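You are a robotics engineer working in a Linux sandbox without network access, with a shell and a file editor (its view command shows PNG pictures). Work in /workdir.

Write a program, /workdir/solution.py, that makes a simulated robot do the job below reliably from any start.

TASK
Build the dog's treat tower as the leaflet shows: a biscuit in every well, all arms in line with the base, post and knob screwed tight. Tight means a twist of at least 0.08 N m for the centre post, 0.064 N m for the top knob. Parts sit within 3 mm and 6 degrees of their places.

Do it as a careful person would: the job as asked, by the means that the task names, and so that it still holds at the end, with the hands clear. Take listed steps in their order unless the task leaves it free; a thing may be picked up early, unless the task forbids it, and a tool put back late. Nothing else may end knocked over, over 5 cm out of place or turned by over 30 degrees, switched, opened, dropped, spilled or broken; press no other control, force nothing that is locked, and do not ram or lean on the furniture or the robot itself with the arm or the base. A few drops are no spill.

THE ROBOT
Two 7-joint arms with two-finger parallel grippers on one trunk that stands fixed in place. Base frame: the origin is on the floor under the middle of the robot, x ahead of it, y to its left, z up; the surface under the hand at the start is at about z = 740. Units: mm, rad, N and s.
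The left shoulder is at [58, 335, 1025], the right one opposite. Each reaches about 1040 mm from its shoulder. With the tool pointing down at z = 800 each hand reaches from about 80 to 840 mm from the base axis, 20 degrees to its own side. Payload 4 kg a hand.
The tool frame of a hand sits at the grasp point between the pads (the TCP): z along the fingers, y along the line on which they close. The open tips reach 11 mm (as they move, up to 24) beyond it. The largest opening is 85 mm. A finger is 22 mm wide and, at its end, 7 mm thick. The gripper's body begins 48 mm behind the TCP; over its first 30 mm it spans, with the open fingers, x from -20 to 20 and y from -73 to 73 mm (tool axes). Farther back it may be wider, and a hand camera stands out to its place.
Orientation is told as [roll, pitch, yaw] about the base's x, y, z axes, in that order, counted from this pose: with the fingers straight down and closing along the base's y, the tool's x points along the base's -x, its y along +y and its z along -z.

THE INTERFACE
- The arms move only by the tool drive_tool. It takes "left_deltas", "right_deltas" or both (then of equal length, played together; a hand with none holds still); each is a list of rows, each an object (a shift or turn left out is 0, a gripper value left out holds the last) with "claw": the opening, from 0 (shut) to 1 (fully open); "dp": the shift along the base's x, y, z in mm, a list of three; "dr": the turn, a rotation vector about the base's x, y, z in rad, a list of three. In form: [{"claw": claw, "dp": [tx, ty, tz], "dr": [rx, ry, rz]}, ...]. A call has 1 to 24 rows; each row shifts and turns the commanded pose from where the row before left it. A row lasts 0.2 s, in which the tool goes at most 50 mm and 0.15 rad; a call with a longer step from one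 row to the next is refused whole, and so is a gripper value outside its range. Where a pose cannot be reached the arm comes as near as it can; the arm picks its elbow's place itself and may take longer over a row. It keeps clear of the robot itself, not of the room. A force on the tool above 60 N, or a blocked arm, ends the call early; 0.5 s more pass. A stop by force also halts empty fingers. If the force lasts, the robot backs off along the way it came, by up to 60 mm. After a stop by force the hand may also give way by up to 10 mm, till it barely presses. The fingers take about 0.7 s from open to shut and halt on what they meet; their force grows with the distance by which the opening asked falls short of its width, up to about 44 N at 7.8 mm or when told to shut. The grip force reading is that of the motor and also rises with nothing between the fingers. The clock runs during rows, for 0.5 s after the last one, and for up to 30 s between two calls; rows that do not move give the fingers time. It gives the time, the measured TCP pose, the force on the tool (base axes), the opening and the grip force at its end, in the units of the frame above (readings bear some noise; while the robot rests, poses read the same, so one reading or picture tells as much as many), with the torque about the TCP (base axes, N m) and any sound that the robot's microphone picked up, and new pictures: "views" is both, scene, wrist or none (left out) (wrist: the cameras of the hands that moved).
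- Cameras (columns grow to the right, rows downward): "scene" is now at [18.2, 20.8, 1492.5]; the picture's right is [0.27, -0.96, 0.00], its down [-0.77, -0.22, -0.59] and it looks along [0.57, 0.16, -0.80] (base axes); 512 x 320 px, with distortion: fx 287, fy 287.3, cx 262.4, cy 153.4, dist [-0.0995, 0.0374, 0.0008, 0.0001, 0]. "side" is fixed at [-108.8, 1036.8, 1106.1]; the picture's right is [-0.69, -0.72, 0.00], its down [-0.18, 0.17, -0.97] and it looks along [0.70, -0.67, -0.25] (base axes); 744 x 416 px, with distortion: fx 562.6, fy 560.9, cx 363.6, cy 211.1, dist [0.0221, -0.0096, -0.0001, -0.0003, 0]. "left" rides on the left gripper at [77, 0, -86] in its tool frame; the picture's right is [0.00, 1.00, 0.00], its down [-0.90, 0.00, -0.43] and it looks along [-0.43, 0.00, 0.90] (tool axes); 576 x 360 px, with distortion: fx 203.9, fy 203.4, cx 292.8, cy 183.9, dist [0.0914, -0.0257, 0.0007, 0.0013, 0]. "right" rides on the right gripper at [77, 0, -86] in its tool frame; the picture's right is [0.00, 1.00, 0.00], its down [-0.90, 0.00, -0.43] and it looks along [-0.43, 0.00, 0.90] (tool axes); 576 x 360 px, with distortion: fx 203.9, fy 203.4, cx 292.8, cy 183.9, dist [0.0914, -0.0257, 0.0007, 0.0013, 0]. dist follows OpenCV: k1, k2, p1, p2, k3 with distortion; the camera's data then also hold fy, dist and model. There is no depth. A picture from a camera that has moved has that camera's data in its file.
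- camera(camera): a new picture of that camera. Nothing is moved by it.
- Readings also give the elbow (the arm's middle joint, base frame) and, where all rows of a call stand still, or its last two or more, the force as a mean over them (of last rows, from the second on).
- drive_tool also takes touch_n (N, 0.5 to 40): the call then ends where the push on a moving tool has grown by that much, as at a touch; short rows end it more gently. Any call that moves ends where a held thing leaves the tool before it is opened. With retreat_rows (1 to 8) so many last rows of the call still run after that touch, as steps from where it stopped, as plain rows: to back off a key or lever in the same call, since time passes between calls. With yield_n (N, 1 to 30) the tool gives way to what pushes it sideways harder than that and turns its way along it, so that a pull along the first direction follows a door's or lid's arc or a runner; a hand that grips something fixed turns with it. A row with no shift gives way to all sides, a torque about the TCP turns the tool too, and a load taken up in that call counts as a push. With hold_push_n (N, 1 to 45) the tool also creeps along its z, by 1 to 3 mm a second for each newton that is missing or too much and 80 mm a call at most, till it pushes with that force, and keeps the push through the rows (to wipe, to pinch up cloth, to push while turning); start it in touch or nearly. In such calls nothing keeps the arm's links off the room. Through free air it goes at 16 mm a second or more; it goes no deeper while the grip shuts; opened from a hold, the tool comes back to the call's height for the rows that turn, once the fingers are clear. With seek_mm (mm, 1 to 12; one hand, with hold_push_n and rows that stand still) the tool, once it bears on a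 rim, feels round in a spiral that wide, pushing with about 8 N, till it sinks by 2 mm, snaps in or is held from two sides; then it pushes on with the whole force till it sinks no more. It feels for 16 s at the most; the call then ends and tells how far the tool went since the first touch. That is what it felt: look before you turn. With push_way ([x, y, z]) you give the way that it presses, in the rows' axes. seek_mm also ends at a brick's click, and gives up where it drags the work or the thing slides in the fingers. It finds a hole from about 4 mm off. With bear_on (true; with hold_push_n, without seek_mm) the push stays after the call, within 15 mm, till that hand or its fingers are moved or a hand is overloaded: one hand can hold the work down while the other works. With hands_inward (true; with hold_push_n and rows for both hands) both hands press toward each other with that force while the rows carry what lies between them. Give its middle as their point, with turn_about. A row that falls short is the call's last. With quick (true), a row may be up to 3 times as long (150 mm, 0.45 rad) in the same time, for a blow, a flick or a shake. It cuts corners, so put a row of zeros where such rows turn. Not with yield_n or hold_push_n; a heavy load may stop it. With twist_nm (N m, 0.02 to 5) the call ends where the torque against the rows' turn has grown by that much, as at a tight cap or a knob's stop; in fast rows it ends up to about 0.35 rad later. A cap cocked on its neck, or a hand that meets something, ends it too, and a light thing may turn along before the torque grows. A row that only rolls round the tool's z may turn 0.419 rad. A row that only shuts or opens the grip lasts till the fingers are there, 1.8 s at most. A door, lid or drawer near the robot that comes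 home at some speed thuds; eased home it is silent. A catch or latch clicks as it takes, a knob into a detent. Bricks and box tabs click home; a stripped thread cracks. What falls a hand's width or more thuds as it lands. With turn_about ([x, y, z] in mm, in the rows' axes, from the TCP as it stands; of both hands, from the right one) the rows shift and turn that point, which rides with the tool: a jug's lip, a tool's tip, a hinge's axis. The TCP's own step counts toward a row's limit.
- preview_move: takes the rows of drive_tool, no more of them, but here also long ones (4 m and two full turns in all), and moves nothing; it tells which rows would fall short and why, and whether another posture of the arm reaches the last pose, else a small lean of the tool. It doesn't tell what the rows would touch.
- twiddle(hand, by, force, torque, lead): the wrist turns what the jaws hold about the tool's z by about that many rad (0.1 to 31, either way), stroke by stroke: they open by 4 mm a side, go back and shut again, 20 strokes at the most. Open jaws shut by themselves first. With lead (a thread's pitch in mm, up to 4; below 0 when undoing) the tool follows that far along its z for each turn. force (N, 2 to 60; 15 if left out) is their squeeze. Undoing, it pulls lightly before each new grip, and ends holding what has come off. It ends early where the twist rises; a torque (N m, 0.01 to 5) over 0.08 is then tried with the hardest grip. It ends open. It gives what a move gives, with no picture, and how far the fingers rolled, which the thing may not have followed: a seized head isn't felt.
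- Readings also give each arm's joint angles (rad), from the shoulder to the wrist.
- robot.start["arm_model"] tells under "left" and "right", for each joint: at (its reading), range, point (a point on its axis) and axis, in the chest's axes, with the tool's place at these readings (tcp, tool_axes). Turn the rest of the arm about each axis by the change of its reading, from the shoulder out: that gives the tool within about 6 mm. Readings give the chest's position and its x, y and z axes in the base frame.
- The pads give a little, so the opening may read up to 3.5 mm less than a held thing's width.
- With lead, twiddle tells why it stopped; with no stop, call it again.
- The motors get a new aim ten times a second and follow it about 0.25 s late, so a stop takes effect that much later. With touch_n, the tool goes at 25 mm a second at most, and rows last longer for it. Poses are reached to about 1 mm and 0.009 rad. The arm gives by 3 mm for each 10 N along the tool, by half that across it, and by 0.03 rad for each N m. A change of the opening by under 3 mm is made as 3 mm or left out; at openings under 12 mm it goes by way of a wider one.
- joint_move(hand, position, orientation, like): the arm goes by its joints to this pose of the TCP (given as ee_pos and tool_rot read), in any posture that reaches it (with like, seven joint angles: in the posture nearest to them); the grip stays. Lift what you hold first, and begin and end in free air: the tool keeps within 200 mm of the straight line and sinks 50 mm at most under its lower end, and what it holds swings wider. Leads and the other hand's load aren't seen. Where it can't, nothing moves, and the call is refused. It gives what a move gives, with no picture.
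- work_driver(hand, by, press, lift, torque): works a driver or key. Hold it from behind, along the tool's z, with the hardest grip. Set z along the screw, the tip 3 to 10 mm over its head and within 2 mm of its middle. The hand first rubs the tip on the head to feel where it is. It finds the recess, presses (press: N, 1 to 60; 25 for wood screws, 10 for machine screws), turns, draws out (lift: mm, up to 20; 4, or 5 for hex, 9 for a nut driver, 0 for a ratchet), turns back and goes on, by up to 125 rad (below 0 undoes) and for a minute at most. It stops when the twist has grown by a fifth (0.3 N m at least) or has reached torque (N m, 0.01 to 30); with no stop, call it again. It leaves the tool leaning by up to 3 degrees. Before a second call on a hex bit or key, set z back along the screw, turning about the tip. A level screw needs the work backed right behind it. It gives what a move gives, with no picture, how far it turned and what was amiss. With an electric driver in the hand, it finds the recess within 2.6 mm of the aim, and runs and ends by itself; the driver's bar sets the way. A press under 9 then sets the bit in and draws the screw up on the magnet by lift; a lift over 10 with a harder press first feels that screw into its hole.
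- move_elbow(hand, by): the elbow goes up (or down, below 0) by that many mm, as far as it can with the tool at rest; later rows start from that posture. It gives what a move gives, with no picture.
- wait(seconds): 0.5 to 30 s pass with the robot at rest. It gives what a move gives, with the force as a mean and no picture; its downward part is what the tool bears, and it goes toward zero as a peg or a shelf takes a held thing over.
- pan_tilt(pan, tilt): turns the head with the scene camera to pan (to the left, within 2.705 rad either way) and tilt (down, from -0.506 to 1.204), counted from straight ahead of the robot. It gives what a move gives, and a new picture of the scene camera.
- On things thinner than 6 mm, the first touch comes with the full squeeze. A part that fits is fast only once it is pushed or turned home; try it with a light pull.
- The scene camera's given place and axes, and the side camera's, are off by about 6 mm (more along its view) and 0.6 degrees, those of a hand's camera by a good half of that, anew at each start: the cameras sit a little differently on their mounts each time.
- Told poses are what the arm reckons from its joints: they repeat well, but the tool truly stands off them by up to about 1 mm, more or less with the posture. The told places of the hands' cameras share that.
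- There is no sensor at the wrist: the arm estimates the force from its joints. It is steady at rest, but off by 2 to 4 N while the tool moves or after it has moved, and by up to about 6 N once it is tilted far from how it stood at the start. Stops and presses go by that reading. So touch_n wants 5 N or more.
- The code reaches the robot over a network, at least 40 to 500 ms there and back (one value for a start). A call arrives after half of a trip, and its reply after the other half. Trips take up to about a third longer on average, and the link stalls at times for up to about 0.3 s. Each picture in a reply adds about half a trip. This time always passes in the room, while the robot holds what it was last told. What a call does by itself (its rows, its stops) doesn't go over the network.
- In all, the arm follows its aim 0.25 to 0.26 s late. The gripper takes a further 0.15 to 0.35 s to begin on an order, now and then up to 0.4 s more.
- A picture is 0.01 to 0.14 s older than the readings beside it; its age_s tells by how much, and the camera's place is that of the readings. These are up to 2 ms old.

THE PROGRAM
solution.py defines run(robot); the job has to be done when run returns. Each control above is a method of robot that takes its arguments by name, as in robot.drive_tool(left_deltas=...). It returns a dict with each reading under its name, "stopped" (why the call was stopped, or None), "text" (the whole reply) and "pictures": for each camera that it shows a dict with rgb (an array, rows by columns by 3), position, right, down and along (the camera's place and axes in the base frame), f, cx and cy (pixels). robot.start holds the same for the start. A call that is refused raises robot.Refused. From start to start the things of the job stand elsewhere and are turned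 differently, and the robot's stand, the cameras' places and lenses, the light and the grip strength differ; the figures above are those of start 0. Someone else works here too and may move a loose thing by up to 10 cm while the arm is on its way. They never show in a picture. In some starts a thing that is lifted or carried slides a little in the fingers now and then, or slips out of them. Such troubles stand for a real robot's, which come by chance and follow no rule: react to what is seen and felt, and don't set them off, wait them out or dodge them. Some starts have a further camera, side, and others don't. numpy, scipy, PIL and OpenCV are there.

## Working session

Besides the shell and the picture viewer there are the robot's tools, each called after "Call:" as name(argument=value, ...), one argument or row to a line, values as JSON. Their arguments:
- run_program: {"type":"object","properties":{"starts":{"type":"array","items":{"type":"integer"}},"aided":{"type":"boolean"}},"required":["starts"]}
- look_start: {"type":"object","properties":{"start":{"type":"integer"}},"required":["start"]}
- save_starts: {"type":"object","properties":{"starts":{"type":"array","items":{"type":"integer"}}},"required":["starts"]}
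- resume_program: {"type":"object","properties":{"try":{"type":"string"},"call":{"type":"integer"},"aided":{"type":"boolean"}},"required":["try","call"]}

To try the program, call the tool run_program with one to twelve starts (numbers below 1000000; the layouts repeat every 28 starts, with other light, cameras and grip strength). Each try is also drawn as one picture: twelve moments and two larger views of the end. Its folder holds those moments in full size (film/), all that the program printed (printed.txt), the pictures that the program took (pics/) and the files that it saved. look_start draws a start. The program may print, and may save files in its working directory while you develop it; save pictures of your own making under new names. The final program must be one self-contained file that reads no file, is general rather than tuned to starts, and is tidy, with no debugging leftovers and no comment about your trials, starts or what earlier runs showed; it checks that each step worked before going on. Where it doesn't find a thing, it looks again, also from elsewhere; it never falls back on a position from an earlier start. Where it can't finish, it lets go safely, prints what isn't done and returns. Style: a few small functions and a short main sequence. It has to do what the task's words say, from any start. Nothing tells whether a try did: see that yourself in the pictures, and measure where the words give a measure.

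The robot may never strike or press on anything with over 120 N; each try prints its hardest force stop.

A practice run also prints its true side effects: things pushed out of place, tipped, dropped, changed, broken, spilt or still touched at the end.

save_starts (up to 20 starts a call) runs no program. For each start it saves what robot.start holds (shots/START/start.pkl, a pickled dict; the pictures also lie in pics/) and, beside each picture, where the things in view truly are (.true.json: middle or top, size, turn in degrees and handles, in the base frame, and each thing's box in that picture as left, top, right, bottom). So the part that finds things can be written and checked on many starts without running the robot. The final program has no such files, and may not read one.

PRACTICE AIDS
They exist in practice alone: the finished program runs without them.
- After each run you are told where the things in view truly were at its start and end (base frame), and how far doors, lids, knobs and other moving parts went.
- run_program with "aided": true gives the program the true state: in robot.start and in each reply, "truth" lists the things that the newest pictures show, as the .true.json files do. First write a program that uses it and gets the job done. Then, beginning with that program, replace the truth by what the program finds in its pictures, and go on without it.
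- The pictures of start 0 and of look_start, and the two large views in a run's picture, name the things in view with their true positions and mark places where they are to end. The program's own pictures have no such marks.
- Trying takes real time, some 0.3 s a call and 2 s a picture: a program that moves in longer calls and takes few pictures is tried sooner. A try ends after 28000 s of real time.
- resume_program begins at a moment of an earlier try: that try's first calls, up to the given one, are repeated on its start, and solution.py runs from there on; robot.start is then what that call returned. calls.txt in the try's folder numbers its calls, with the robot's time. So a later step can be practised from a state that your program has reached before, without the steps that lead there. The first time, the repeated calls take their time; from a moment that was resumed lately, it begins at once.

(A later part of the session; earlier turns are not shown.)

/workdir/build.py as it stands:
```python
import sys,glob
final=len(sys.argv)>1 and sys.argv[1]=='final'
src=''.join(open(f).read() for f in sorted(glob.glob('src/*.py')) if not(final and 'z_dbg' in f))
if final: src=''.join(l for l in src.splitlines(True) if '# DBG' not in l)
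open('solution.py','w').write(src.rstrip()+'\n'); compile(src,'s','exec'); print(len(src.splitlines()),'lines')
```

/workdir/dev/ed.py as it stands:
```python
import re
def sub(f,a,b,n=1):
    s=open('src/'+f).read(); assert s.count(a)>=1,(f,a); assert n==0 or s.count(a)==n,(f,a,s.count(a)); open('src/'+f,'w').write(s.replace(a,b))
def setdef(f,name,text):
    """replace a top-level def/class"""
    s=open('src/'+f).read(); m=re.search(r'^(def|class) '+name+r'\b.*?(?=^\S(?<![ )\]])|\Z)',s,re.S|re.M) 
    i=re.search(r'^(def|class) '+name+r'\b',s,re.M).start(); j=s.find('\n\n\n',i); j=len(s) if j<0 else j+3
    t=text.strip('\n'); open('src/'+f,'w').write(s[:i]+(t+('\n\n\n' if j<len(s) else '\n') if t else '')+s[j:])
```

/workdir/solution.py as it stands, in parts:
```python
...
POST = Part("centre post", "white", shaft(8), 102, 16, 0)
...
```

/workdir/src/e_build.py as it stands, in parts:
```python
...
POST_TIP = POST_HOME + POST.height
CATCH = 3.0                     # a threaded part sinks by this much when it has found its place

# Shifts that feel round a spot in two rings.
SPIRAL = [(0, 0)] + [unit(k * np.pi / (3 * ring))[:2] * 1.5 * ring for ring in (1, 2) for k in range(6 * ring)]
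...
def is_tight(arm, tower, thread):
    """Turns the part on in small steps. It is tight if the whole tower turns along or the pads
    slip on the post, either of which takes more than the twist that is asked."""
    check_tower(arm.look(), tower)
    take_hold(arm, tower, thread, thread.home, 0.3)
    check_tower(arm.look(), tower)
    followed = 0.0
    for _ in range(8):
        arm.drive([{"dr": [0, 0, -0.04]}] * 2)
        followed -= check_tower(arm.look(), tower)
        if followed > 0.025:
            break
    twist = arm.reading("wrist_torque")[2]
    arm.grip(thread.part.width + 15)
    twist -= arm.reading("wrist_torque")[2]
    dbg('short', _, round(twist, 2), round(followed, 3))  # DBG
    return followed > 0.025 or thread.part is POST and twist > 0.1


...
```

Call:
run_program(
  starts=[142,143,144,145,146,147,148,149,150,151,152,162],
  aided=true,
)

```text
start 142: the program ran to its end; ended at 894 s after 628 calls; force stops 0; side effects: none; picture: runs/036_start142/film.png
truly, at the start (base frame, mm): puzzle base middle [705.0, 16.0, 755.0], turned -84.0 degrees; blue tier middle [656.0, 470.0, 750.0], turned 94.0 degrees; round biscuit middle [552.0, -203.0, 750.0], turned -107.0 degrees; round biscuit middle [535.0, -257.0, 750.0], turned -90.0 degrees; round biscuit middle [519.0, -310.0, 750.0], turned -73.0 degrees; yellow tier middle [568.0, 239.0, 750.0], turned -91.0 degrees; round biscuit middle [590.0, -215.0, 750.0], turned -67.0 degrees; round biscuit middle [574.0, -268.0, 750.0], turned -50.0 degrees; round biscuit middle [557.0, -322.0, 750.0], turned -33.0 degrees; red tier middle [792.0, 258.0, 750.0], turned -24.0 degrees; round biscuit middle [628.0, -227.0, 750.0], turned -27.0 degrees; round biscuit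 middle [612.0, -280.0, 750.0], turned -10.0 degrees; round biscuit middle [596.0, -334.0, 750.0], turned 7.0 degrees; green cover middle [795.0, -194.0, 746.0], turned -89.0 degrees; spacer ring middle [827.0, -373.0, 745.0], turned -46.0 degrees; centre post middle [744.0, -366.0, 795.0], turned -85.0 degrees
truly, at the end (base frame, mm): puzzle base middle [631.0, -3.0, 755.0], turned -88.0 degrees; blue tier middle [604.0, 11.0, 780.0], turned 32.0 degrees; round biscuit middle [680.0, 1.0, 782.0], turned -61.0 degrees; round biscuit middle [680.0, 2.0, 802.0], turned -99.0 degrees; round biscuit middle [680.0, 1.0, 822.0], turned -76.0 degrees; yellow tier middle [630.0, -2.0, 800.0], turned -87.0 degrees; round biscuit middle [578.0, 54.0, 782.0], turned -126.0 degrees; round biscuit middle [577.0, 53.0, 802.0], turned -103.0 degrees; round biscuit middle [577.0, 52.0, 822.0], turned -68.0 degrees; red tier middle [630.0, -2.0, 820.0], turned -87.0 degrees; round biscuit middle [582.0, -61.0, 782.0], turned 28.0 degrees; round biscuit middle [585.0, -61.0, 802.0], turned 29.0 degrees; round biscuit middle [584.0, -62.0, 822.0], turned 75.0 degrees; green cover middle [630.0, -2.0, 836.0], turned -86.0 degrees; spacer ring middle [613.0, -3.0, 847.0], turned -25.0 degrees; centre post middle [613.0, -3.0, 813.0], turned -56.0 degrees
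putting on the yellow tier: the yellow tier is not where it was
putting on the spacer ring: the spacer ring has left the fingers
The tower is built.

start 143: the program ran to its end; ended at 1086 s after 652 calls; force stops 0; side effects: none; picture: runs/036_start143/film.png
truly, at the start (base frame, mm): puzzle base middle [672.0, -25.0, 755.0], turned -92.0 degrees; blue tier middle [599.0, 450.0, 750.0], turned 61.0 degrees; round biscuit middle [525.0, -225.0, 750.0], turned -87.0 degrees; round biscuit middle [528.0, -281.0, 750.0], turned -70.0 degrees; round biscuit middle [531.0, -336.0, 750.0], turned -53.0 degrees; yellow tier middle [567.0, 211.0, 750.0], turned -86.0 degrees; round biscuit middle [565.0, -222.0, 750.0], turned -47.0 degrees; round biscuit middle [568.0, -278.0, 750.0], turned -30.0 degrees; round biscuit middle [571.0, -334.0, 750.0], turned -13.0 degrees; red tier middle [780.0, 217.0, 750.0], turned -23.0 degrees; round biscuit middle [605.0, -220.0, 750.0], turned -7.0 degrees; round biscuit middle [608.0, -276.0, 750.0], turned 10.0 degrees; round biscuit middle [611.0, -332.0, 750.0], turned 27.0 degrees; green cover middle [799.0, -227.0, 746.0], turned -179.0 degrees; spacer ring middle [569.0, -544.0, 745.0], turned -117.0 degrees; centre post middle [799.0, -385.0, 795.0], turned -55.0 degrees
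truly, at the end (base frame, mm): puzzle base middle [615.0, -30.0, 755.0], turned -97.0 degrees; blue tier middle [591.0, -13.0, 780.0], turned 24.0 degrees; round biscuit middle [558.0, -82.0, 782.0], turned -47.0 degrees; round biscuit middle [559.0, -82.0, 802.0], turned -10.0 degrees; round biscuit middle [559.0, -81.0, 822.0], turned -9.0 degrees; yellow tier middle [614.0, -30.0, 800.0], turned -96.0 degrees; round biscuit middle [570.0, 32.0, 782.0], turned 65.0 degrees; round biscuit middle [571.0, 33.0, 802.0], turned 105.0 degrees; round biscuit middle [570.0, 32.0, 822.0], turned 102.0 degrees; red tier middle [614.0, -30.0, 820.0], turned -96.0 degrees; round biscuit middle [663.0, -35.0, 782.0], turned -23.0 degrees; round biscuit middle [663.0, -35.0, 802.0], turned 5.0 degrees; round biscuit middle [665.0, -34.0, 822.0], turned 28.0 degrees; green cover middle [614.0, -30.0, 836.0], turned -96.0 degrees; spacer ring middle [597.0, -28.0, 847.0], turned -11.0 degrees; centre post middle [597.0, -28.0, 813.0], turned -33.0 degrees
The tower is built.

start 144: the program ran to its end; ended at 835 s after 601 calls; force stops 0; side effects: none; picture: runs/036_start144/film.png
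truly, at the start (base frame, mm): puzzle base middle [643.0, 93.0, 755.0], turned -89.0 degrees; blue tier middle [677.0, 585.0, 750.0], turned -36.0 degrees; round biscuit middle [565.0, -93.0, 750.0], turned -113.0 degrees; round biscuit middle [544.0, -144.0, 750.0], turned -96.0 degrees; round biscuit middle [522.0, -196.0, 750.0], turned -79.0 degrees; yellow tier middle [566.0, 308.0, 750.0], turned -89.0 degrees; round biscuit middle [602.0, -108.0, 750.0], turned -73.0 degrees; round biscuit middle [580.0, -160.0, 750.0], turned -56.0 degrees; round biscuit middle [559.0, -211.0, 750.0], turned -39.0 degrees; red tier middle [785.0, 333.0, 750.0], turned -61.0 degrees; round biscuit middle [639.0, -124.0, 750.0], turned -33.0 degrees; round biscuit middle [617.0, -176.0, 750.0], turned -16.0 degrees; round biscuit middle [595.0, -227.0, 750.0], turned 1.0 degrees; green cover middle [798.0, -185.0, 746.0], turned 74.0 degrees; spacer ring middle [681.0, -472.0, 745.0], turned 164.0 degrees; centre post middle [770.0, -350.0, 795.0], turned -115.0 degrees
truly, at the end (base frame, mm): puzzle base middle [585.0, 70.0, 755.0], turned -95.0 degrees; blue tier middle [583.0, 69.0, 780.0], turned -94.0 degrees; round biscuit middle [633.0, 66.0, 782.0], turned -83.0 degrees; round biscuit middle [632.0, 65.0, 802.0], turned -100.0 degrees; round biscuit middle [633.0, 65.0, 822.0], turned -78.0 degrees; yellow tier middle [583.0, 70.0, 800.0], turned -95.0 degrees; round biscuit middle [537.0, 131.0, 782.0], turned 58.0 degrees; round biscuit middle [538.0, 132.0, 802.0], turned 77.0 degrees; round biscuit middle [539.0, 130.0, 822.0], turned 98.0 degrees; red tier middle [584.0, 69.0, 820.0], turned -95.0 degrees; round biscuit middle [529.0, 16.0, 782.0], turned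 0.0 degrees; round biscuit middle [530.0, 15.0, 802.0], turned 21.0 degrees; round biscuit middle [530.0, 17.0, 822.0], turned 44.0 degrees; green cover middle [557.0, 58.0, 836.0], turned 145.0 degrees; spacer ring middle [567.0, 71.0, 847.0], turned -147.0 degrees; centre post middle [567.0, 71.0, 813.0], turned -84.0 degrees
setting up the base: the pictures of the base do not agree
The tower is built.

start 145: the program ran to its end; ended at 843 s after 599 calls; force stops 0; side effects: none; picture: runs/036_start145/film.png
truly, at the start (base frame, mm): puzzle base middle [545.0, 14.0, 755.0], turned 177.0 degrees; blue tier middle [567.0, 468.0, 750.0], turned -8.0 degrees; round biscuit middle [495.0, -149.0, 750.0], turned -94.0 degrees; round biscuit middle [491.0, -205.0, 750.0], turned -77.0 degrees; round biscuit middle [487.0, -260.0, 750.0], turned -60.0 degrees; yellow tier middle [527.0, 214.0, 750.0], turned -95.0 degrees; round biscuit middle [535.0, -151.0, 750.0], turned -54.0 degrees; round biscuit middle [531.0, -207.0, 750.0], turned -37.0 degrees; round biscuit middle [527.0, -263.0, 750.0], turned -20.0 degrees; red tier middle [739.0, 223.0, 750.0], turned 78.0 degrees; round biscuit middle [575.0, -154.0, 750.0], turned -14.0 degrees; round biscuit middle [571.0, -210.0, 750.0], turned 3.0 degrees; round biscuit middle [567.0, -266.0, 750.0], turned 20.0 degrees; green cover middle [743.0, -212.0, 746.0], turned -109.0 degrees; spacer ring middle [579.0, -444.0, 745.0], turned 148.0 degrees; centre post middle [709.0, -391.0, 795.0], turned -122.0 degrees
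truly, at the end (base frame, mm): puzzle base middle [543.0, 15.0, 755.0], turned 171.0 degrees; blue tier middle [561.0, 39.0, 780.0], turned -68.0 degrees; round biscuit middle [493.0, 74.0, 782.0], turned -164.0 degrees; round biscuit middle [538.0, -33.0, 802.0], turned -12.0 degrees; round biscuit middle [494.0, 73.0, 822.0], turned -85.0 degrees; yellow tier middle [562.0, 38.0, 800.0], turned -68.0 degrees; round biscuit middle [606.0, 58.0, 782.0], turned -40.0 degrees; round biscuit middle [493.0, 72.0, 802.0], turned -93.0 degrees; round biscuit middle [537.0, -31.0, 822.0], turned 137.0 degrees; red tier middle [533.0, 43.0, 820.0], turned 53.0 degrees; round biscuit middle [537.0, -34.0, 782.0], turned 26.0 degrees; round biscuit middle [608.0, 58.0, 802.0], turned 23.0 degrees; round biscuit middle [607.0, 58.0, 822.0], turned 47.0 degrees; green cover middle [562.0, 39.0, 836.0], turned -67.0 degrees; spacer ring middle [546.0, 32.0, 847.0], turned -166.0 degrees; centre post middle [546.0, 32.0, 813.0], turned -86.0 degrees
putting on the blue tier: the blue tier is not where it was
The tower is built.

start 146: the program ran to its end; ended at 859 s after 597 calls; force stops 0; side effects: none; picture: runs/036_start146/film.png
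truly, at the start (base frame, mm): puzzle base middle [658.0, 23.0, 755.0], turned -92.0 degrees; blue tier middle [680.0, 502.0, 750.0], turned 22.0 degrees; round biscuit middle [471.0, -158.0, 750.0], turned -96.0 degrees; round biscuit middle [464.0, -214.0, 750.0], turned -79.0 degrees; round biscuit middle [458.0, -269.0, 750.0], turned -62.0 degrees; yellow tier middle [531.0, 256.0, 750.0], turned -88.0 degrees; round biscuit middle [510.0, -162.0, 750.0], turned -56.0 degrees; round biscuit middle [504.0, -218.0, 750.0], turned -39.0 degrees; round biscuit middle [498.0, -274.0, 750.0], turned -22.0 degrees; red tier middle [730.0, 276.0, 750.0], turned -18.0 degrees; round biscuit middle [550.0, -167.0, 750.0], turned -16.0 degrees; round biscuit middle [544.0, -223.0, 750.0], turned 1.0 degrees; round biscuit middle [538.0, -278.0, 750.0], turned 18.0 degrees; green cover middle [741.0, -191.0, 746.0], turned 4.0 degrees; spacer ring middle [476.0, -370.0, 745.0], turned -179.0 degrees; centre post middle [675.0, -346.0, 795.0], turned -75.0 degrees
truly, at the end (base frame, mm): puzzle base middle [600.0, 23.0, 755.0], turned -96.0 degrees; blue tier middle [599.0, 22.0, 780.0], turned -96.0 degrees; round biscuit middle [543.0, -29.0, 782.0], turned -137.0 degrees; round biscuit middle [544.0, -29.0, 802.0], turned -29.0 degrees; round biscuit middle [555.0, 86.0, 822.0], turned 64.0 degrees; yellow tier middle [599.0, 23.0, 800.0], turned -96.0 degrees; round biscuit middle [555.0, 85.0, 782.0], turned 34.0 degrees; round biscuit middle [555.0, 86.0, 802.0], turned 79.0 degrees; round biscuit middle [543.0, -28.0, 822.0], turned 20.0 degrees; red tier middle [599.0, 23.0, 820.0], turned -96.0 degrees; round biscuit middle [647.0, 17.0, 782.0], turned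 -39.0 degrees; round biscuit middle [648.0, 19.0, 802.0], turned -16.0 degrees; round biscuit middle [647.0, 18.0, 822.0], turned 16.0 degrees; green cover middle [575.0, 40.0, 836.0], turned 24.0 degrees; spacer ring middle [583.0, 25.0, 847.0], turned -90.0 degrees; centre post middle [582.0, 25.0, 813.0], turned -45.0 degrees
putting on the biscuit: the biscuit is not where it was
The tower is built.

start 147: the program ran to its end; ended at 865 s after 599 calls; force stops 0; side effects: none; picture: runs/036_start147/film.png
truly, at the start (base frame, mm): puzzle base middle [681.0, 31.0, 755.0], turned -88.0 degrees; blue tier middle [764.0, 516.0, 750.0], turned -129.0 degrees; round biscuit middle [526.0, -140.0, 750.0], turned -89.0 degrees; round biscuit middle [526.0, -196.0, 750.0], turned -72.0 degrees; round biscuit middle [527.0, -252.0, 750.0], turned -55.0 degrees; yellow tier middle [569.0, 252.0, 750.0], turned -93.0 degrees; round biscuit middle [566.0, -139.0, 750.0], turned -49.0 degrees; round biscuit middle [566.0, -195.0, 750.0], turned -32.0 degrees; round biscuit middle [567.0, -251.0, 750.0], turned -15.0 degrees; red tier middle [767.0, 263.0, 750.0], turned 86.0 degrees; round biscuit middle [606.0, -139.0, 750.0], turned -9.0 degrees; round biscuit middle [606.0, -195.0, 750.0], turned 8.0 degrees; round biscuit middle [607.0, -251.0, 750.0], turned 25.0 degrees; green cover middle [771.0, -185.0, 746.0], turned -80.0 degrees; spacer ring middle [548.0, -343.0, 745.0], turned -77.0 degrees; centre post middle [805.0, -351.0, 795.0], turned -100.0 degrees
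truly, at the end (base frame, mm): puzzle base middle [600.0, 23.0, 755.0], turned -109.0 degrees; blue tier middle [571.0, 18.0, 780.0], turned 131.0 degrees; round biscuit middle [536.0, -14.0, 802.0], turned -60.0 degrees; round biscuit middle [570.0, 94.0, 802.0], turned -34.0 degrees; round biscuit middle [534.0, -15.0, 822.0], turned -14.0 degrees; yellow tier middle [599.0, 23.0, 800.0], turned -109.0 degrees; round biscuit middle [572.0, 95.0, 782.0], turned 29.0 degrees; round biscuit middle [647.0, 7.0, 782.0], turned -30.0 degrees; round biscuit middle [646.0, 7.0, 822.0], turned 49.0 degrees; red tier middle [580.0, 45.0, 820.0], turned 12.0 degrees; round biscuit middle [534.0, -15.0, 782.0], turned -15.0 degrees; round biscuit middle [645.0, 9.0, 802.0], turned -7.0 degrees; round biscuit middle [569.0, 94.0, 822.0], turned 115.0 degrees; green cover middle [599.0, 23.0, 836.0], turned -108.0 degrees; spacer ring middle [584.0, 28.0, 847.0], turned -77.0 degrees; centre post middle [583.0, 29.0, 813.0], turned -75.0 degrees
putting on the biscuit: the fingers met something above the biscuit
The tower is built.

start 148: the program ran to its end; ended at 920 s after 576 calls; force stops 0; side effects: none; picture: runs/036_start148/film.png
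truly, at the start (base frame, mm): puzzle base middle [500.0, 82.0, 755.0], turned 180.0 degrees; blue tier middle [696.0, 568.0, 750.0], turned 67.0 degrees; round biscuit middle [426.0, -168.0, 750.0], turned -77.0 degrees; round biscuit middle [439.0, -222.0, 750.0], turned -60.0 degrees; round biscuit middle [452.0, -277.0, 750.0], turned -43.0 degrees; yellow tier middle [443.0, 401.0, 750.0], turned 90.0 degrees; round biscuit middle [465.0, -158.0, 750.0], turned -37.0 degrees; round biscuit middle [478.0, -213.0, 750.0], turned -20.0 degrees; round biscuit middle [491.0, -267.0, 750.0], turned -3.0 degrees; red tier middle [645.0, 312.0, 750.0], turned -120.0 degrees; round biscuit middle [504.0, -149.0, 750.0], turned 3.0 degrees; round biscuit middle [517.0, -204.0, 750.0], turned 20.0 degrees; round biscuit middle [530.0, -258.0, 750.0], turned 37.0 degrees; green cover middle [679.0, -170.0, 746.0], turned -91.0 degrees; spacer ring middle [407.0, -389.0, 745.0], turned -138.0 degrees; centre post middle [725.0, -317.0, 795.0], turned -74.0 degrees
truly, at the end (base frame, mm): puzzle base middle [498.0, 83.0, 755.0], turned 173.0 degrees; blue tier middle [486.0, 111.0, 780.0], turned 55.0 degrees; round biscuit middle [494.0, 34.0, 782.0], turned -17.0 degrees; round biscuit middle [447.0, 139.0, 822.0], turned -115.0 degrees; round biscuit middle [494.0, 35.0, 822.0], turned 6.0 degrees; yellow tier middle [515.0, 108.0, 800.0], turned -65.0 degrees; round biscuit middle [446.0, 140.0, 782.0], turned -109.0 degrees; round biscuit middle [447.0, 138.0, 802.0], turned -68.0 degrees; round biscuit middle [494.0, 35.0, 802.0], turned 84.0 degrees; red tier middle [499.0, 84.0, 820.0], turned 175.0 degrees; round biscuit middle [560.0, 128.0, 782.0], turned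 13.0 degrees; round biscuit middle [561.0, 128.0, 802.0], turned 31.0 degrees; round biscuit middle [561.0, 128.0, 822.0], turned 39.0 degrees; green cover middle [515.0, 107.0, 836.0], turned -65.0 degrees; spacer ring middle [500.0, 101.0, 847.0], turned 3.0 degrees; centre post middle [500.0, 101.0, 813.0], turned -38.0 degrees
The tower is built.

start 149: the program ran to its end; ended at 965 s after 574 calls; force stops 0; side effects: none; picture: runs/036_start149/film.png
truly, at the start (base frame, mm): puzzle base middle [743.0, 126.0, 755.0], turned 179.0 degrees; blue tier middle [592.0, 590.0, 750.0], turned 43.0 degrees; round biscuit middle [521.0, -57.0, 750.0], turned -83.0 degrees; round biscuit middle [528.0, -113.0, 750.0], turned -66.0 degrees; round biscuit middle [535.0, -169.0, 750.0], turned -49.0 degrees; yellow tier middle [566.0, 330.0, 750.0], turned -83.0 degrees; round biscuit middle [561.0, -52.0, 750.0], turned -43.0 degrees; round biscuit middle [568.0, -108.0, 750.0], turned -26.0 degrees; round biscuit middle [574.0, -164.0, 750.0], turned -9.0 degrees; red tier middle [783.0, 343.0, 750.0], turned -174.0 degrees; round biscuit middle [600.0, -47.0, 750.0], turned -3.0 degrees; round biscuit middle [607.0, -103.0, 750.0], turned 14.0 degrees; round biscuit middle [614.0, -159.0, 750.0], turned 31.0 degrees; green cover middle [786.0, -127.0, 746.0], turned -70.0 degrees; spacer ring middle [846.0, -281.0, 745.0], turned 104.0 degrees; centre post middle [704.0, -295.0, 795.0], turned -96.0 degrees
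truly, at the end (base frame, mm): puzzle base middle [573.0, 86.0, 755.0], turned 156.0 degrees; blue tier middle [597.0, 105.0, 780.0], turned -83.0 degrees; round biscuit middle [554.0, 43.0, 782.0], turned -57.0 degrees; round biscuit middle [556.0, 42.0, 802.0], turned -47.0 degrees; round biscuit middle [554.0, 42.0, 822.0], turned -24.0 degrees; yellow tier middle [597.0, 105.0, 800.0], turned -82.0 degrees; round biscuit middle [541.0, 155.0, 782.0], turned 54.0 degrees; round biscuit middle [541.0, 156.0, 802.0], turned 77.0 degrees; round biscuit middle [540.0, 154.0, 822.0], turned 99.0 degrees; red tier middle [573.0, 88.0, 820.0], turned 158.0 degrees; round biscuit middle [646.0, 110.0, 782.0], turned -5.0 degrees; round biscuit middle [646.0, 113.0, 802.0], turned 19.0 degrees; round biscuit middle [645.0, 112.0, 822.0], turned 19.0 degrees; green cover middle [570.0, 116.0, 836.0], turned 38.0 degrees; spacer ring middle [580.0, 103.0, 847.0], turned 138.0 degrees; centre post middle [580.0, 103.0, 813.0], turned -67.0 degrees
The tower is built.

start 150: the program ran to its end; ended at 885 s after 585 calls; force stops 0; side effects: none; picture: runs/036_start150/film.png
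truly, at the start (base frame, mm): puzzle base middle [582.0, 9.0, 755.0], turned 114.0 degrees; blue tier middle [729.0, 516.0, 750.0], turned -4.0 degrees; round biscuit middle [577.0, -210.0, 750.0], turned -104.0 degrees; round biscuit middle [564.0, -264.0, 750.0], turned -87.0 degrees; round biscuit middle [551.0, -319.0, 750.0], turned -70.0 degrees; yellow tier middle [577.0, 288.0, 750.0], turned 7.0 degrees; round biscuit middle [616.0, -219.0, 750.0], turned -64.0 degrees; round biscuit middle [603.0, -274.0, 750.0], turned -47.0 degrees; round biscuit middle [590.0, -328.0, 750.0], turned -30.0 degrees; red tier middle [795.0, 253.0, 750.0], turned -102.0 degrees; round biscuit middle [655.0, -229.0, 750.0], turned -24.0 degrees; round biscuit middle [642.0, -283.0, 750.0], turned -7.0 degrees; round biscuit middle [629.0, -337.0, 750.0], turned 10.0 degrees; green cover middle [821.0, -156.0, 746.0], turned 91.0 degrees; spacer ring middle [547.0, -482.0, 745.0], turned -108.0 degrees; centre post middle [747.0, -395.0, 795.0], turned -91.0 degrees
truly, at the end (base frame, mm): puzzle base middle [583.0, 12.0, 755.0], turned 108.0 degrees; blue tier middle [603.0, 34.0, 780.0], turned -11.0 degrees; round biscuit middle [613.0, 82.0, 782.0], turned -40.0 degrees; round biscuit middle [611.0, 83.0, 802.0], turned -17.0 degrees; round biscuit middle [612.0, 83.0, 822.0], turned 6.0 degrees; yellow tier middle [603.0, 34.0, 800.0], turned -11.0 degrees; round biscuit middle [538.0, -4.0, 782.0], turned -61.0 degrees; round biscuit middle [538.0, -4.0, 802.0], turned -20.0 degrees; round biscuit middle [538.0, -5.0, 822.0], turned -16.0 degrees; red tier middle [612.0, 7.0, 820.0], turned -130.0 degrees; round biscuit middle [651.0, -26.0, 782.0], turned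 -75.0 degrees; round biscuit middle [650.0, -26.0, 802.0], turned -51.0 degrees; round biscuit middle [650.0, -25.0, 822.0], turned -42.0 degrees; green cover middle [584.0, 12.0, 836.0], turned 110.0 degrees; spacer ring middle [600.0, 18.0, 847.0], turned -60.0 degrees; centre post middle [600.0, 18.0, 813.0], turned -58.0 degrees
putting on the yellow tier: the yellow tier has left the fingers
The tower is built.

start 151: the program ran to its end; ended at 815 s after 606 calls; force stops 0; side effects: none; picture: runs/036_start151/film.png
truly, at the start (base frame, mm): puzzle base middle [591.0, 157.0, 755.0], turned -76.0 degrees; blue tier middle [696.0, 645.0, 750.0], turned -152.0 degrees; round biscuit middle [480.0, -19.0, 750.0], turned -90.0 degrees; round biscuit middle [480.0, -75.0, 750.0], turned -73.0 degrees; round biscuit middle [480.0, -131.0, 750.0], turned -56.0 degrees; yellow tier middle [528.0, 412.0, 750.0], turned -89.0 degrees; round biscuit middle [520.0, -19.0, 750.0], turned -50.0 degrees; round biscuit middle [520.0, -75.0, 750.0], turned -33.0 degrees; round biscuit middle [520.0, -131.0, 750.0], turned -16.0 degrees; red tier middle [739.0, 402.0, 750.0], turned -27.0 degrees; round biscuit middle [560.0, -19.0, 750.0], turned -10.0 degrees; round biscuit middle [560.0, -75.0, 750.0], turned 7.0 degrees; round biscuit middle [560.0, -131.0, 750.0], turned 24.0 degrees; green cover middle [696.0, -58.0, 746.0], turned 1.0 degrees; spacer ring middle [543.0, -266.0, 745.0], turned 129.0 degrees; centre post middle [820.0, -225.0, 795.0], turned -118.0 degrees
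truly, at the end (base frame, mm): puzzle base middle [535.0, 148.0, 755.0], turned -95.0 degrees; blue tier middle [508.0, 136.0, 780.0], turned 146.0 degrees; round biscuit middle [489.0, 210.0, 782.0], turned -28.0 degrees; round biscuit middle [489.0, 209.0, 802.0], turned -1.0 degrees; round biscuit middle [488.0, 209.0, 822.0], turned 14.0 degrees; yellow tier middle [508.0, 136.0, 800.0], turned 146.0 degrees; round biscuit middle [583.0, 146.0, 782.0], turned -79.0 degrees; round biscuit middle [584.0, 144.0, 802.0], turned -59.0 degrees; round biscuit middle [583.0, 144.0, 822.0], turned -43.0 degrees; red tier middle [534.0, 148.0, 820.0], turned -94.0 degrees; round biscuit middle [480.0, 95.0, 782.0], turned 15.0 degrees; round biscuit middle [479.0, 95.0, 802.0], turned 36.0 degrees; round biscuit middle [480.0, 95.0, 822.0], turned 59.0 degrees; green cover middle [510.0, 165.0, 836.0], turned 26.0 degrees; spacer ring middle [517.0, 150.0, 847.0], turned 171.0 degrees; centre post middle [517.0, 150.0, 813.0], turned -84.0 degrees
putting on the spacer ring: the spacer ring has left the fingers
The tower is built.

start 152: the program ran to its end; ended at 853 s after 589 calls; force stops 0; side effects: none; picture: runs/036_start152/film.png
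truly, at the start (base frame, mm): puzzle base middle [542.0, 0.0, 755.0], turned 142.0 degrees; blue tier middle [770.0, 421.0, 750.0], turned -159.0 degrees; round biscuit middle [475.0, -233.0, 750.0], turned -80.0 degrees; round biscuit middle [485.0, -288.0, 750.0], turned -63.0 degrees; round biscuit middle [495.0, -343.0, 750.0], turned -46.0 degrees; yellow tier middle [500.0, 336.0, 750.0], turned -7.0 degrees; round biscuit middle [514.0, -226.0, 750.0], turned -40.0 degrees; round biscuit middle [524.0, -281.0, 750.0], turned -23.0 degrees; round biscuit middle [534.0, -336.0, 750.0], turned -6.0 degrees; red tier middle [775.0, 200.0, 750.0], turned -83.0 degrees; round biscuit middle [554.0, -218.0, 750.0], turned 0.0 degrees; round biscuit middle [564.0, -273.0, 750.0], turned 17.0 degrees; round biscuit middle [574.0, -329.0, 750.0], turned 34.0 degrees; green cover middle [749.0, -253.0, 746.0], turned 104.0 degrees; spacer ring middle [896.0, -293.0, 745.0], turned 69.0 degrees; centre post middle [668.0, -455.0, 795.0], turned -90.0 degrees
truly, at the end (base frame, mm): puzzle base middle [540.0, 2.0, 755.0], turned 135.0 degrees; blue tier middle [541.0, 3.0, 780.0], turned 136.0 degrees; round biscuit middle [536.0, 79.0, 802.0], turned -40.0 degrees; round biscuit middle [616.0, 0.0, 802.0], turned -70.0 degrees; round biscuit middle [616.0, -1.0, 822.0], turned -58.0 degrees; yellow tier middle [568.0, 11.0, 800.0], turned -104.0 degrees; round biscuit middle [506.0, -34.0, 782.0], turned -10.0 degrees; round biscuit middle [507.0, -33.0, 802.0], turned 35.0 degrees; round biscuit middle [507.0, -34.0, 822.0], turned 54.0 degrees; red tier middle [568.0, 10.0, 820.0], turned -103.0 degrees; round biscuit middle [534.0, 78.0, 782.0], turned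 95.0 degrees; round biscuit middle [616.0, -1.0, 782.0], turned 20.0 degrees; round biscuit middle [534.0, 78.0, 822.0], turned 140.0 degrees; green cover middle [541.0, 3.0, 836.0], turned 137.0 degrees; spacer ring middle [552.0, 14.0, 847.0], turned 99.0 degrees; centre post middle [553.0, 14.0, 813.0], turned -51.0 degrees
putting on the biscuit: the biscuit is not where it was
The tower is built.

start 162: the program ran to its end; ended at 999 s after 598 calls; force stops 0; side effects: none; picture: runs/036_start162/film.png
truly, at the start (base frame, mm): puzzle base middle [682.0, 121.0, 755.0], turned -95.0 degrees; blue tier middle [812.0, 615.0, 750.0], turned -96.0 degrees; round biscuit middle [491.0, -76.0, 750.0], turned -91.0 degrees; round biscuit middle [489.0, -132.0, 750.0], turned -74.0 degrees; round biscuit middle [488.0, -188.0, 750.0], turned -57.0 degrees; yellow tier middle [466.0, 400.0, 750.0], turned 172.0 degrees; round biscuit middle [531.0, -77.0, 750.0], turned -51.0 degrees; round biscuit middle [529.0, -133.0, 750.0], turned -34.0 degrees; round biscuit middle [528.0, -189.0, 750.0], turned -17.0 degrees; red tier middle [723.0, 369.0, 750.0], turned -27.0 degrees; round biscuit middle [571.0, -78.0, 750.0], turned -11.0 degrees; round biscuit middle [569.0, -134.0, 750.0], turned 6.0 degrees; round biscuit middle [568.0, -190.0, 750.0], turned 23.0 degrees; green cover middle [731.0, -138.0, 746.0], turned -91.0 degrees; spacer ring middle [544.0, -319.0, 745.0], turned -21.0 degrees; centre post middle [673.0, -287.0, 795.0], turned -60.0 degrees
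truly, at the end (base frame, mm): puzzle base middle [545.0, 97.0, 755.0], turned -101.0 degrees; blue tier middle [517.0, 88.0, 780.0], turned 139.0 degrees; round biscuit middle [484.0, 50.0, 782.0], turned -84.0 degrees; round biscuit middle [505.0, 162.0, 822.0], turned 23.0 degrees; round biscuit middle [594.0, 88.0, 802.0], turned -90.0 degrees; yellow tier middle [523.0, 116.0, 800.0], turned 20.0 degrees; round biscuit middle [506.0, 162.0, 782.0], turned 54.0 degrees; round biscuit middle [506.0, 161.0, 802.0], turned 63.0 degrees; round biscuit middle [594.0, 89.0, 822.0], turned -57.0 degrees; red tier middle [544.0, 97.0, 820.0], turned -100.0 degrees; round biscuit middle [593.0, 88.0, 782.0], turned -63.0 degrees; round biscuit middle [486.0, 50.0, 802.0], turned 39.0 degrees; round biscuit middle [486.0, 50.0, 822.0], turned 90.0 degrees; green cover middle [544.0, 97.0, 836.0], turned -100.0 degrees; spacer ring middle [528.0, 100.0, 847.0], turned 30.0 degrees; centre post middle [528.0, 101.0, 813.0], turned -32.0 degrees
The tower is built.
```

```bash
cd /workdir && python3 dev/rep.py 036 | cut -c1-170 | grep -v '] stop\|ODD'; python3 dev/bisc.py 036; grep '] feel\|] rim\|load centre\|load top' runs/036_start143/log.txt | cut -c1-140
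```

```text
036_start142 bisc [2.3, 3.2, 2.3, 1.3, 1.1, 1.2, 0.6, 3.0, 2.0] yaw [0.0, 1.0, 1.0, 2.0]
   rubs [0, 0, 0, 0, 1] sights 5 feels 2 short ['0.16 0.035', '0.3 0.074']
    [240 357] TROUBLE the yellow tier is not where it was
    [501 678] SOUND ['heard: thud']
    [501 679] TROUBLE the spacer ring has left the fingers
036_start143 bisc [1.5, 2.2, 1.7, 1.5, 0.3, 1.5, 1.0, 1.0, 3.1] yaw [1.0, 1.0, 1.0, 1.0]
   rubs [0, 1, 0, 0, 0] sights 5 feels 19 short ['0.04 0.042', '0.23 0.049']
036_start144 bisc [0.5, 0.9, 0.6, 2.1, 1.5, 1.1, 1.2, 2.4, 0.9] yaw [1.0, 0.0, 0.0, 0.0]
   rubs [0, 0, 0, 0, 0] sights 5 feels 2 short ['0.31 0.051', '0.57 0.032']
    [17 31] TROUBLE the pictures of the base do not agree
036_start145 bisc [1.6, 2.4, 1.1, 2.5, 2.5, 2.3, 1.9, 2.0, 2.0] yaw [1.0, 1.0, 2.0, 2.0]
   rubs [0, 0, 0, 1, 0] sights 5 feels 2 short ['0.23 0.017', '0.43 0.043']
    [128 199] TROUBLE the blue tier is not where it was
036_start146 bisc [0.6, 0.9, 0.8, 0.3, 0.8, 0.5, 1.2, 1.0, 0.7] yaw [0.0, 0.0, 0.0, 0.0]
   rubs [0, 0, 0, 0, 1] sights 5 feels 2 short ['0.26 0.043', '0.33 0.037']
    [215 327] TROUBLE the biscuit is not where it was
036_start147 bisc [2.8, 0.5, 1.0, 2.1, 1.7, 0.7, 1.0, 1.6, 1.4] yaw [0.0, 0.0, 1.0, 1.0]
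   rubs [0, 0, 0, 2, 2] sights 5 feels 2 short ['0.23 0.056', '0.52 0.048']
    [290 425] TROUBLE the fingers met something above the biscuit
036_start148 bisc [2.4, 1.7, 2.0, 1.5, 2.7, 2.0, 1.5, 1.3, 1.3] yaw [2.0, 2.0, 2.0, 2.0]
   rubs [0, 0, 0, 1, 0] sights 5 feels 2 short ['0.2 0.003', '0.45 0.062']
036_start149 bisc [0.9, 2.7, 0.8, 1.2, 0.4, 2.5, 0.4, 3.4, 2.5] yaw [1.0, 2.0, 2.0, 2.0]
   rubs [0, 0, 0, 0, 0] sights 5 feels 2 short ['0.22 0.037', '0.36 0.042']
036_start150 bisc [0.9, 2.9, 1.9, 1.6, 1.6, 2.5, 1.9, 1.0, 1.6] yaw [1.0, 1.0, 2.0, 2.0]
   rubs [0, 0, 0, 0, 0] sights 5 feels 2 short ['0.24 0.035', '0.49 0.028']
    [224 356] TROUBLE the yellow tier has left the fingers
036_start151 bisc [0.4, 0.6, 1.3, 2.0, 1.2, 0.2, 1.1, 0.7, 1.1] yaw [1.0, 1.0, 1.0, 1.0]
   rubs [0, 0, 0, 0, 1] sights 5 feels 2 short ['0.25 0.038', '0.39 0.052']
    [480 614] TROUBLE the spacer ring has left the fingers
036_start152 bisc [0.9, 2.8, 1.8, 1.7, 1.1, 1.9, 1.8, 1.8, 1.8] yaw [1.0, 1.0, 2.0, 2.0]
   rubs [0, 2, 0, 1, 0] sights 5 feels 2 short ['0.23 0.04', '0.48 0.049']
    [197 298] TROUBLE the biscuit is not where it was
036_start162 bisc [1.0, 1.6, 1.6, 1.1, 2.1, 1.8, 0.6, 1.9, 1.9] yaw [0.0, 1.0, 1.0, 1.0]
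   rubs [0, 1, 0, 5, 0] sights 5 feels 2 short ['0.22 0.031', '0.47 0.08']
036_start142 tool [0.7 0.3] rad/tan [0.3 0.6] xy [0.4 0.7] max 2.0 c [613.  -3.]
036_start143 tool [0.2 0.2] rad/tan [0.3 0.2] xy [0.1 0.1] max 2.2 c [597. -28.]
036_start144 tool [ 0.1 -0.2] rad/tan [0.3 0.3] xy [-0.1 -0.2] max 2.2 c [567.  71.]
036_start145 tool [-0.1  0.1] rad/tan [0.1 0.2] xy [-0.3  0.3] max 2.3 c [546.  33.]
036_start146 tool [0.1 0.1] rad/tan [0.1 0. ] xy [-0.4  0.3] max 1.2 c [582.  25.]
036_start147 tool [ 0.7 -0.2] rad/tan [0.1 0.1] xy [0.4 0.4] max 2.6 c [583.  29.]
036_start148 tool [ 0.1 -0. ] rad/tan [ 0.2 -0.6] xy [ 0.4 -0.3] max 1.3 c [500. 101.]
036_start149 tool [-0.1 -0. ] rad/tan [-0.3 -0.4] xy [0.2 0.1] max 1.8 c [580. 103.]
036_start150 tool [ 0.4 -0.1] rad/tan [0.1 0.1] xy [ 0.3 -0.2] max 1.5 c [600.  18.]
036_start151 tool [ 0.  -0.1] rad/tan [ 0.3 -0.5] xy [ 0. -0.] max 1.5 c [517. 150.]
036_start152 tool [-0.3 -0.3] rad/tan [ 0.  -0.2] xy [0.1 0.1] max 2.1 c [552.  15.]
036_start162 tool [0.1 0. ] rad/tan [0.  0.1] xy [ 0.3 -0.4] max 1.5 c [528. 100.]
[ 1.50e-01 -2.00e-02  1.20e-01  1.00e-02  1.20e-01  9.00e-02  9.90e-01
  8.02e+02] [ 0.76  0.8   0.77  0.8   0.79  0.78  0.52 16.33] 0.0 0.0
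[66 119] load centre post 0.85 [-0.01 -0.33 -3.65 0.  0.  0.  -0.14] T[1.4, -0.8, -0.6] 0
[69 125] rim -0.5
[71 126] load centre post 0.75 [ 0.2  0.  0.  0.  0.  0.  -0.12] T[0.8, 0.2, 0.2] 1
[74 130] feel [-0.1 0.1] -2.0 [ 2.7 -0.1 0.2]
[78 135] feel [1.6 0.2] -1.6 [1.6 0.3 1.5]
[82 140] feel [0.1 1. ] -1.7 [ 1.5 -0.3 2.8]
[85 144] feel [-1.1 1.4] 1.8 [ 2.5 -0.4 1.7]
[89 151] feel [-1.6 -0.2] 0.0 [ 2.2 -0.7 1.7]
[92 155] feel [-0.6 -0.9] 0.3 [ 0.4 -0.6 1.4]
[97 162] feel [ 0.9 -1.9] 0.4 [0.6 0. 0. ]
[101 167] feel [2.6 0.8] 2.6 [ 0.4 -0.4 0.9]
[104 171] feel [2.3 1.1] 0.1 [ 0.6 -0.3 1.7]
[107 175] feel [1.1 2.6] -0.1 [ 2.2 -0.5 1.9]
[110 178] feel [0.3 2.9] 0.1 [1.8 0.5 1.8]
[113 182] feel [-2. 3.] -0.2 [ 3.5 -0.1 2.2]
[116 186] feel [-2.3 1.4] -0.2 [ 2.1 -0.4 3.5]
[120 191] feel [-2.4 -0.4] -0.2 [ 2.8 -0.7 1.1]
[123 195] feel [-3.1 -1.3] -0.1 [ 1.5 -3.  1.2]
[128 201] feel [-0.7 -2.8] -0.4 [ 3.9 -0.1 0.7]
[131 205] feel [ 0.4 -3.3] -0.2 [1.7 0.1 1. ]
[134 209] feel [ 1.1 -2.9] -3.1 [1.1 0. 3.2]
[574 914] load top knob 0.9 [-0.03 -0.24 -2.4  0.  0.  0.  -0.12] 
[577 920] rim 0.1
[579 921] load top knob 0.81 [ 0.17 0.51 0.  0.  0.  0.  -0.01] 
[582 925] feel [-0.2 -0.6] -3.9 [ 0.3 -0.8 5.3]
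```

```bash
cd /workdir && for s in 036_start143 033_start130 036_start148 036_start144 035_start133; do echo $s; awk '/===== tightening the centre/,/] short/' runs/$s/log.txt | cut -c1-120; done
```

```text
036_start143
[139 215] ===== tightening the centre post
[143 223] tower 245 [ 0.6 -0. ] -0.0 T[1.8, -0.9, 0.0] -0.2 0
[170 296] tower 295 [-0.3 0.3] -0.019 T[0.5, -1.0, 0.0] -0.3 0
[174 302] tower 265 [0.5 0. ] 0.002 T[1.0, -0.9, 0.0] -0.2 0
[176 304] tower 259 [-0.5 1. ] -0.016 T[1.5, -0.2, 0.0] -0.2 0
[178 306] tower 256 [0.4 0.2] -0.002 T[1.9, -1.1, 0.0] -0.3 0
[180 308] tower 265 [-0.2 0.2] -0.002 T[1.7, -0.9, 0.0] -0.4 0
[182 310] tower 256 [1.5 0.4] -0.022 T[1.2, -1.2, 0.0] 0.4 0
[183 312] short 3 0.04 0.042
033_start130
[144 186] ===== tightening the centre post
[148 191] tower 235 [0.8 1. ] -0.004 T[0.1, -0.9, 0.0] -0.0 0
[174 257] tower 318 [0.1 0.7] -0.005 T[0.2, 0.8, 0.0] -0.3 0
[180 264] tower 240 [ 0.1 -1. ] -0.004 T[0.3, -1.2, 0.0] -0.6 0
[182 265] tower 239 [0.1 0.1] -0.002 T[0.4, -1.1, 0.0] -0.7 0
[184 266] tower 261 [ 0.2 -0. ] -0.003 T[0.6, -1.2, 0.0] -0.9 0
[186 268] tower 268 [ 1.1 -0.6] -0.022 T[0.7, -0.4, 0.0] -0.1 0
[187 269] short 2 0.09 0.027
036_start148
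[66 115] ===== tightening the centre post
[70 122] tower 242 [0.2 1. ] -0.001 T[1.2, -0.3, 0.0] -0.5 0
[98 191] tower 303 [-0.2 0.7] -0.012 T[0.7, 0.4, 0.0] -0.2 0
[102 197] tower 239 [-0.3 -0.1] -0.005 T[0.4, 0.3, 0.0] -0.5 0
[104 199] tower 241 [-0.1 0.1] -0.002 T[-0.0, 0.4, 0.0] 0.4 0
[106 200] tower 244 [0. 0.5] -0.006 T[1.0, 0.8, 0.0] 0.1 0
[108 202] tower 249 [-0.1 -0.1] 0.001 T[0.9, 0.7, 0.0] 0.1 0
[110 204] tower 244 [-0.2 0.4] 0.0 T[0.7, 1.1, 0.0] 0.2 0
[112 206] tower 253 [ 0.2 -0.2] 0.001 T[0.9, 0.9, 0.0] 0.2 0
[114 207] tower 253 [ 0. -0.2] 0.001 T[0.9, 0.7, 0.0] 0.3 0
[116 209] tower 252 [-0.2 -0. ] 0.001 T[0.8, 0.7, 0.0] 0.3 0
[118 211] tower 248 [0.3 0.1] 0.0 T[1.0, 0.7, 0.0] 0.4 0
[119 213] short 7 0.2 0.003
036_start144
[95 140] ===== tightening the centre post
[99 146] tower 247 [ 1.7 -0.1] -0.004 T[-0.6, -0.4, 0.0] -0.1 0
[128 210] tower 333 [ 1.1 -0. ] -0.056 T[-0.5, -0.3, 0.0] -0.3 0
[132 215] tower 251 [-0. -0.1] 0.001 T[-0.5, -0.4, 0.0] -0.2 0
[134 216] tower 257 [-0.1 0.1] -0.051 T[-0.7, -0.2, 0.0] -0.1 0
[135 218] short 0 0.31 0.051
035_start133
[65 108] ===== tightening the centre post
[69 115] tower 235 [-1.5 1.4] -0.0 T[-0.7, 0.9, 0.0] 0.1 0
[94 184] tower 317 [ 0.9 -0.2] -0.008 T[0.2, 0.7, 0.0] -0.4 0
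[98 189] tower 233 [-0.2 -0.1] 0.001 T[-0.0, 0.6, 0.0] -0.3 0
[100 191] tower 246 [-0.1 0.2] -0.002 T[-0.2, 0.8, 0.0] -0.4 0
[102 193] tower 243 [0.1 0.1] -0.0 T[-0.1, 0.9, 0.0] -0.4 0
[104 195] tower 248 [-0.  0.1] -0.0 T[-0.1, 0.9, 0.0] -0.4 0
[106 196] tower 257 [-0.1 -0.3] 0.001 T[-0.2, 0.6, 0.0] -0.4 0
[108 198] tower 245 [0.1 0.4] -0.001 T[-0.1, 1.0, 0.0] -0.4 0
[110 200] tower 254 [ 0. -0.] -0.0 T[-0.1, 1.0, 0.0] -0.4 0
[112 202] tower 259 [-0.2 -0.1] 0.0 T[-0.3, 0.8, 0.0] -0.4 0
[114 203] tower 263 [0.1 0.1] 0.0 T[-0.2, 0.9, 0.0] -0.4 0
[115 206] short 7 0.14 0.002
```

```bash
cd /workdir && python3 - <<'E'
exec(open('dev/ed.py').read())
sub('e_build.py','''    """Turns the part on in small steps. It is tight if the whole tower turns along or the pads
    slip on the post, either of which takes more than the twist that is asked."""''','''    """Turns the part on in small steps, till the whole tower turns along or the pads slip on
    the post. It is tight if the wrist then bears more than the twist that is asked."""''')
sub('e_build.py','return followed > 0.025 or thread.part is POST and twist > 0.1','return twist > TIGHT and (followed > 0.025 or thread.part is POST)')
sub('e_build.py','''CATCH = 3.0                     # a threaded part sinks by this much when it has found its place
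''','''CATCH = 3.0                     # a threaded part sinks by this much when it has found its place
TIGHT = 0.1                     # N m, with a margin over what the post and the knob need
''')
E
python3 build.py final && awk 'length>120' solution.py; grep -n 'dbg\|DBG\|SPY\|truth\|open(' solution.py; python3 -m pyflakes solution.py 2>/dev/null; python3 - <<'E'
import ast,re
s=open('/workdir/solution.py').read(); t=ast.parse(s)
names=[n.name for n in ast.walk(t) if isinstance(n,(ast.FunctionDef,ast.ClassDef))]+[x.id for n in t.body if isinstance(n,ast.Assign) for tg in n.targets for x in ast.walk(tg) if isinstance(x,ast.Name)]
print('unused',[n for n in names if len(re.findall(r'\b'+n+r'\b',s))<2])
print('longest',sorted(((n.end_lineno-n.lineno+1,n.name) for n in ast.walk(t) if isinstance(n,ast.FunctionDef)),reverse=True)[:6])
E
cp solution.py v/final_037.py
```

```text
1092 lines
unused []
longest [(32, 'fit'), (24, 'edges'), (22, 'straighten'), (20, 'search'), (20, 'close_on'), (19, 'set_up_base')]
```

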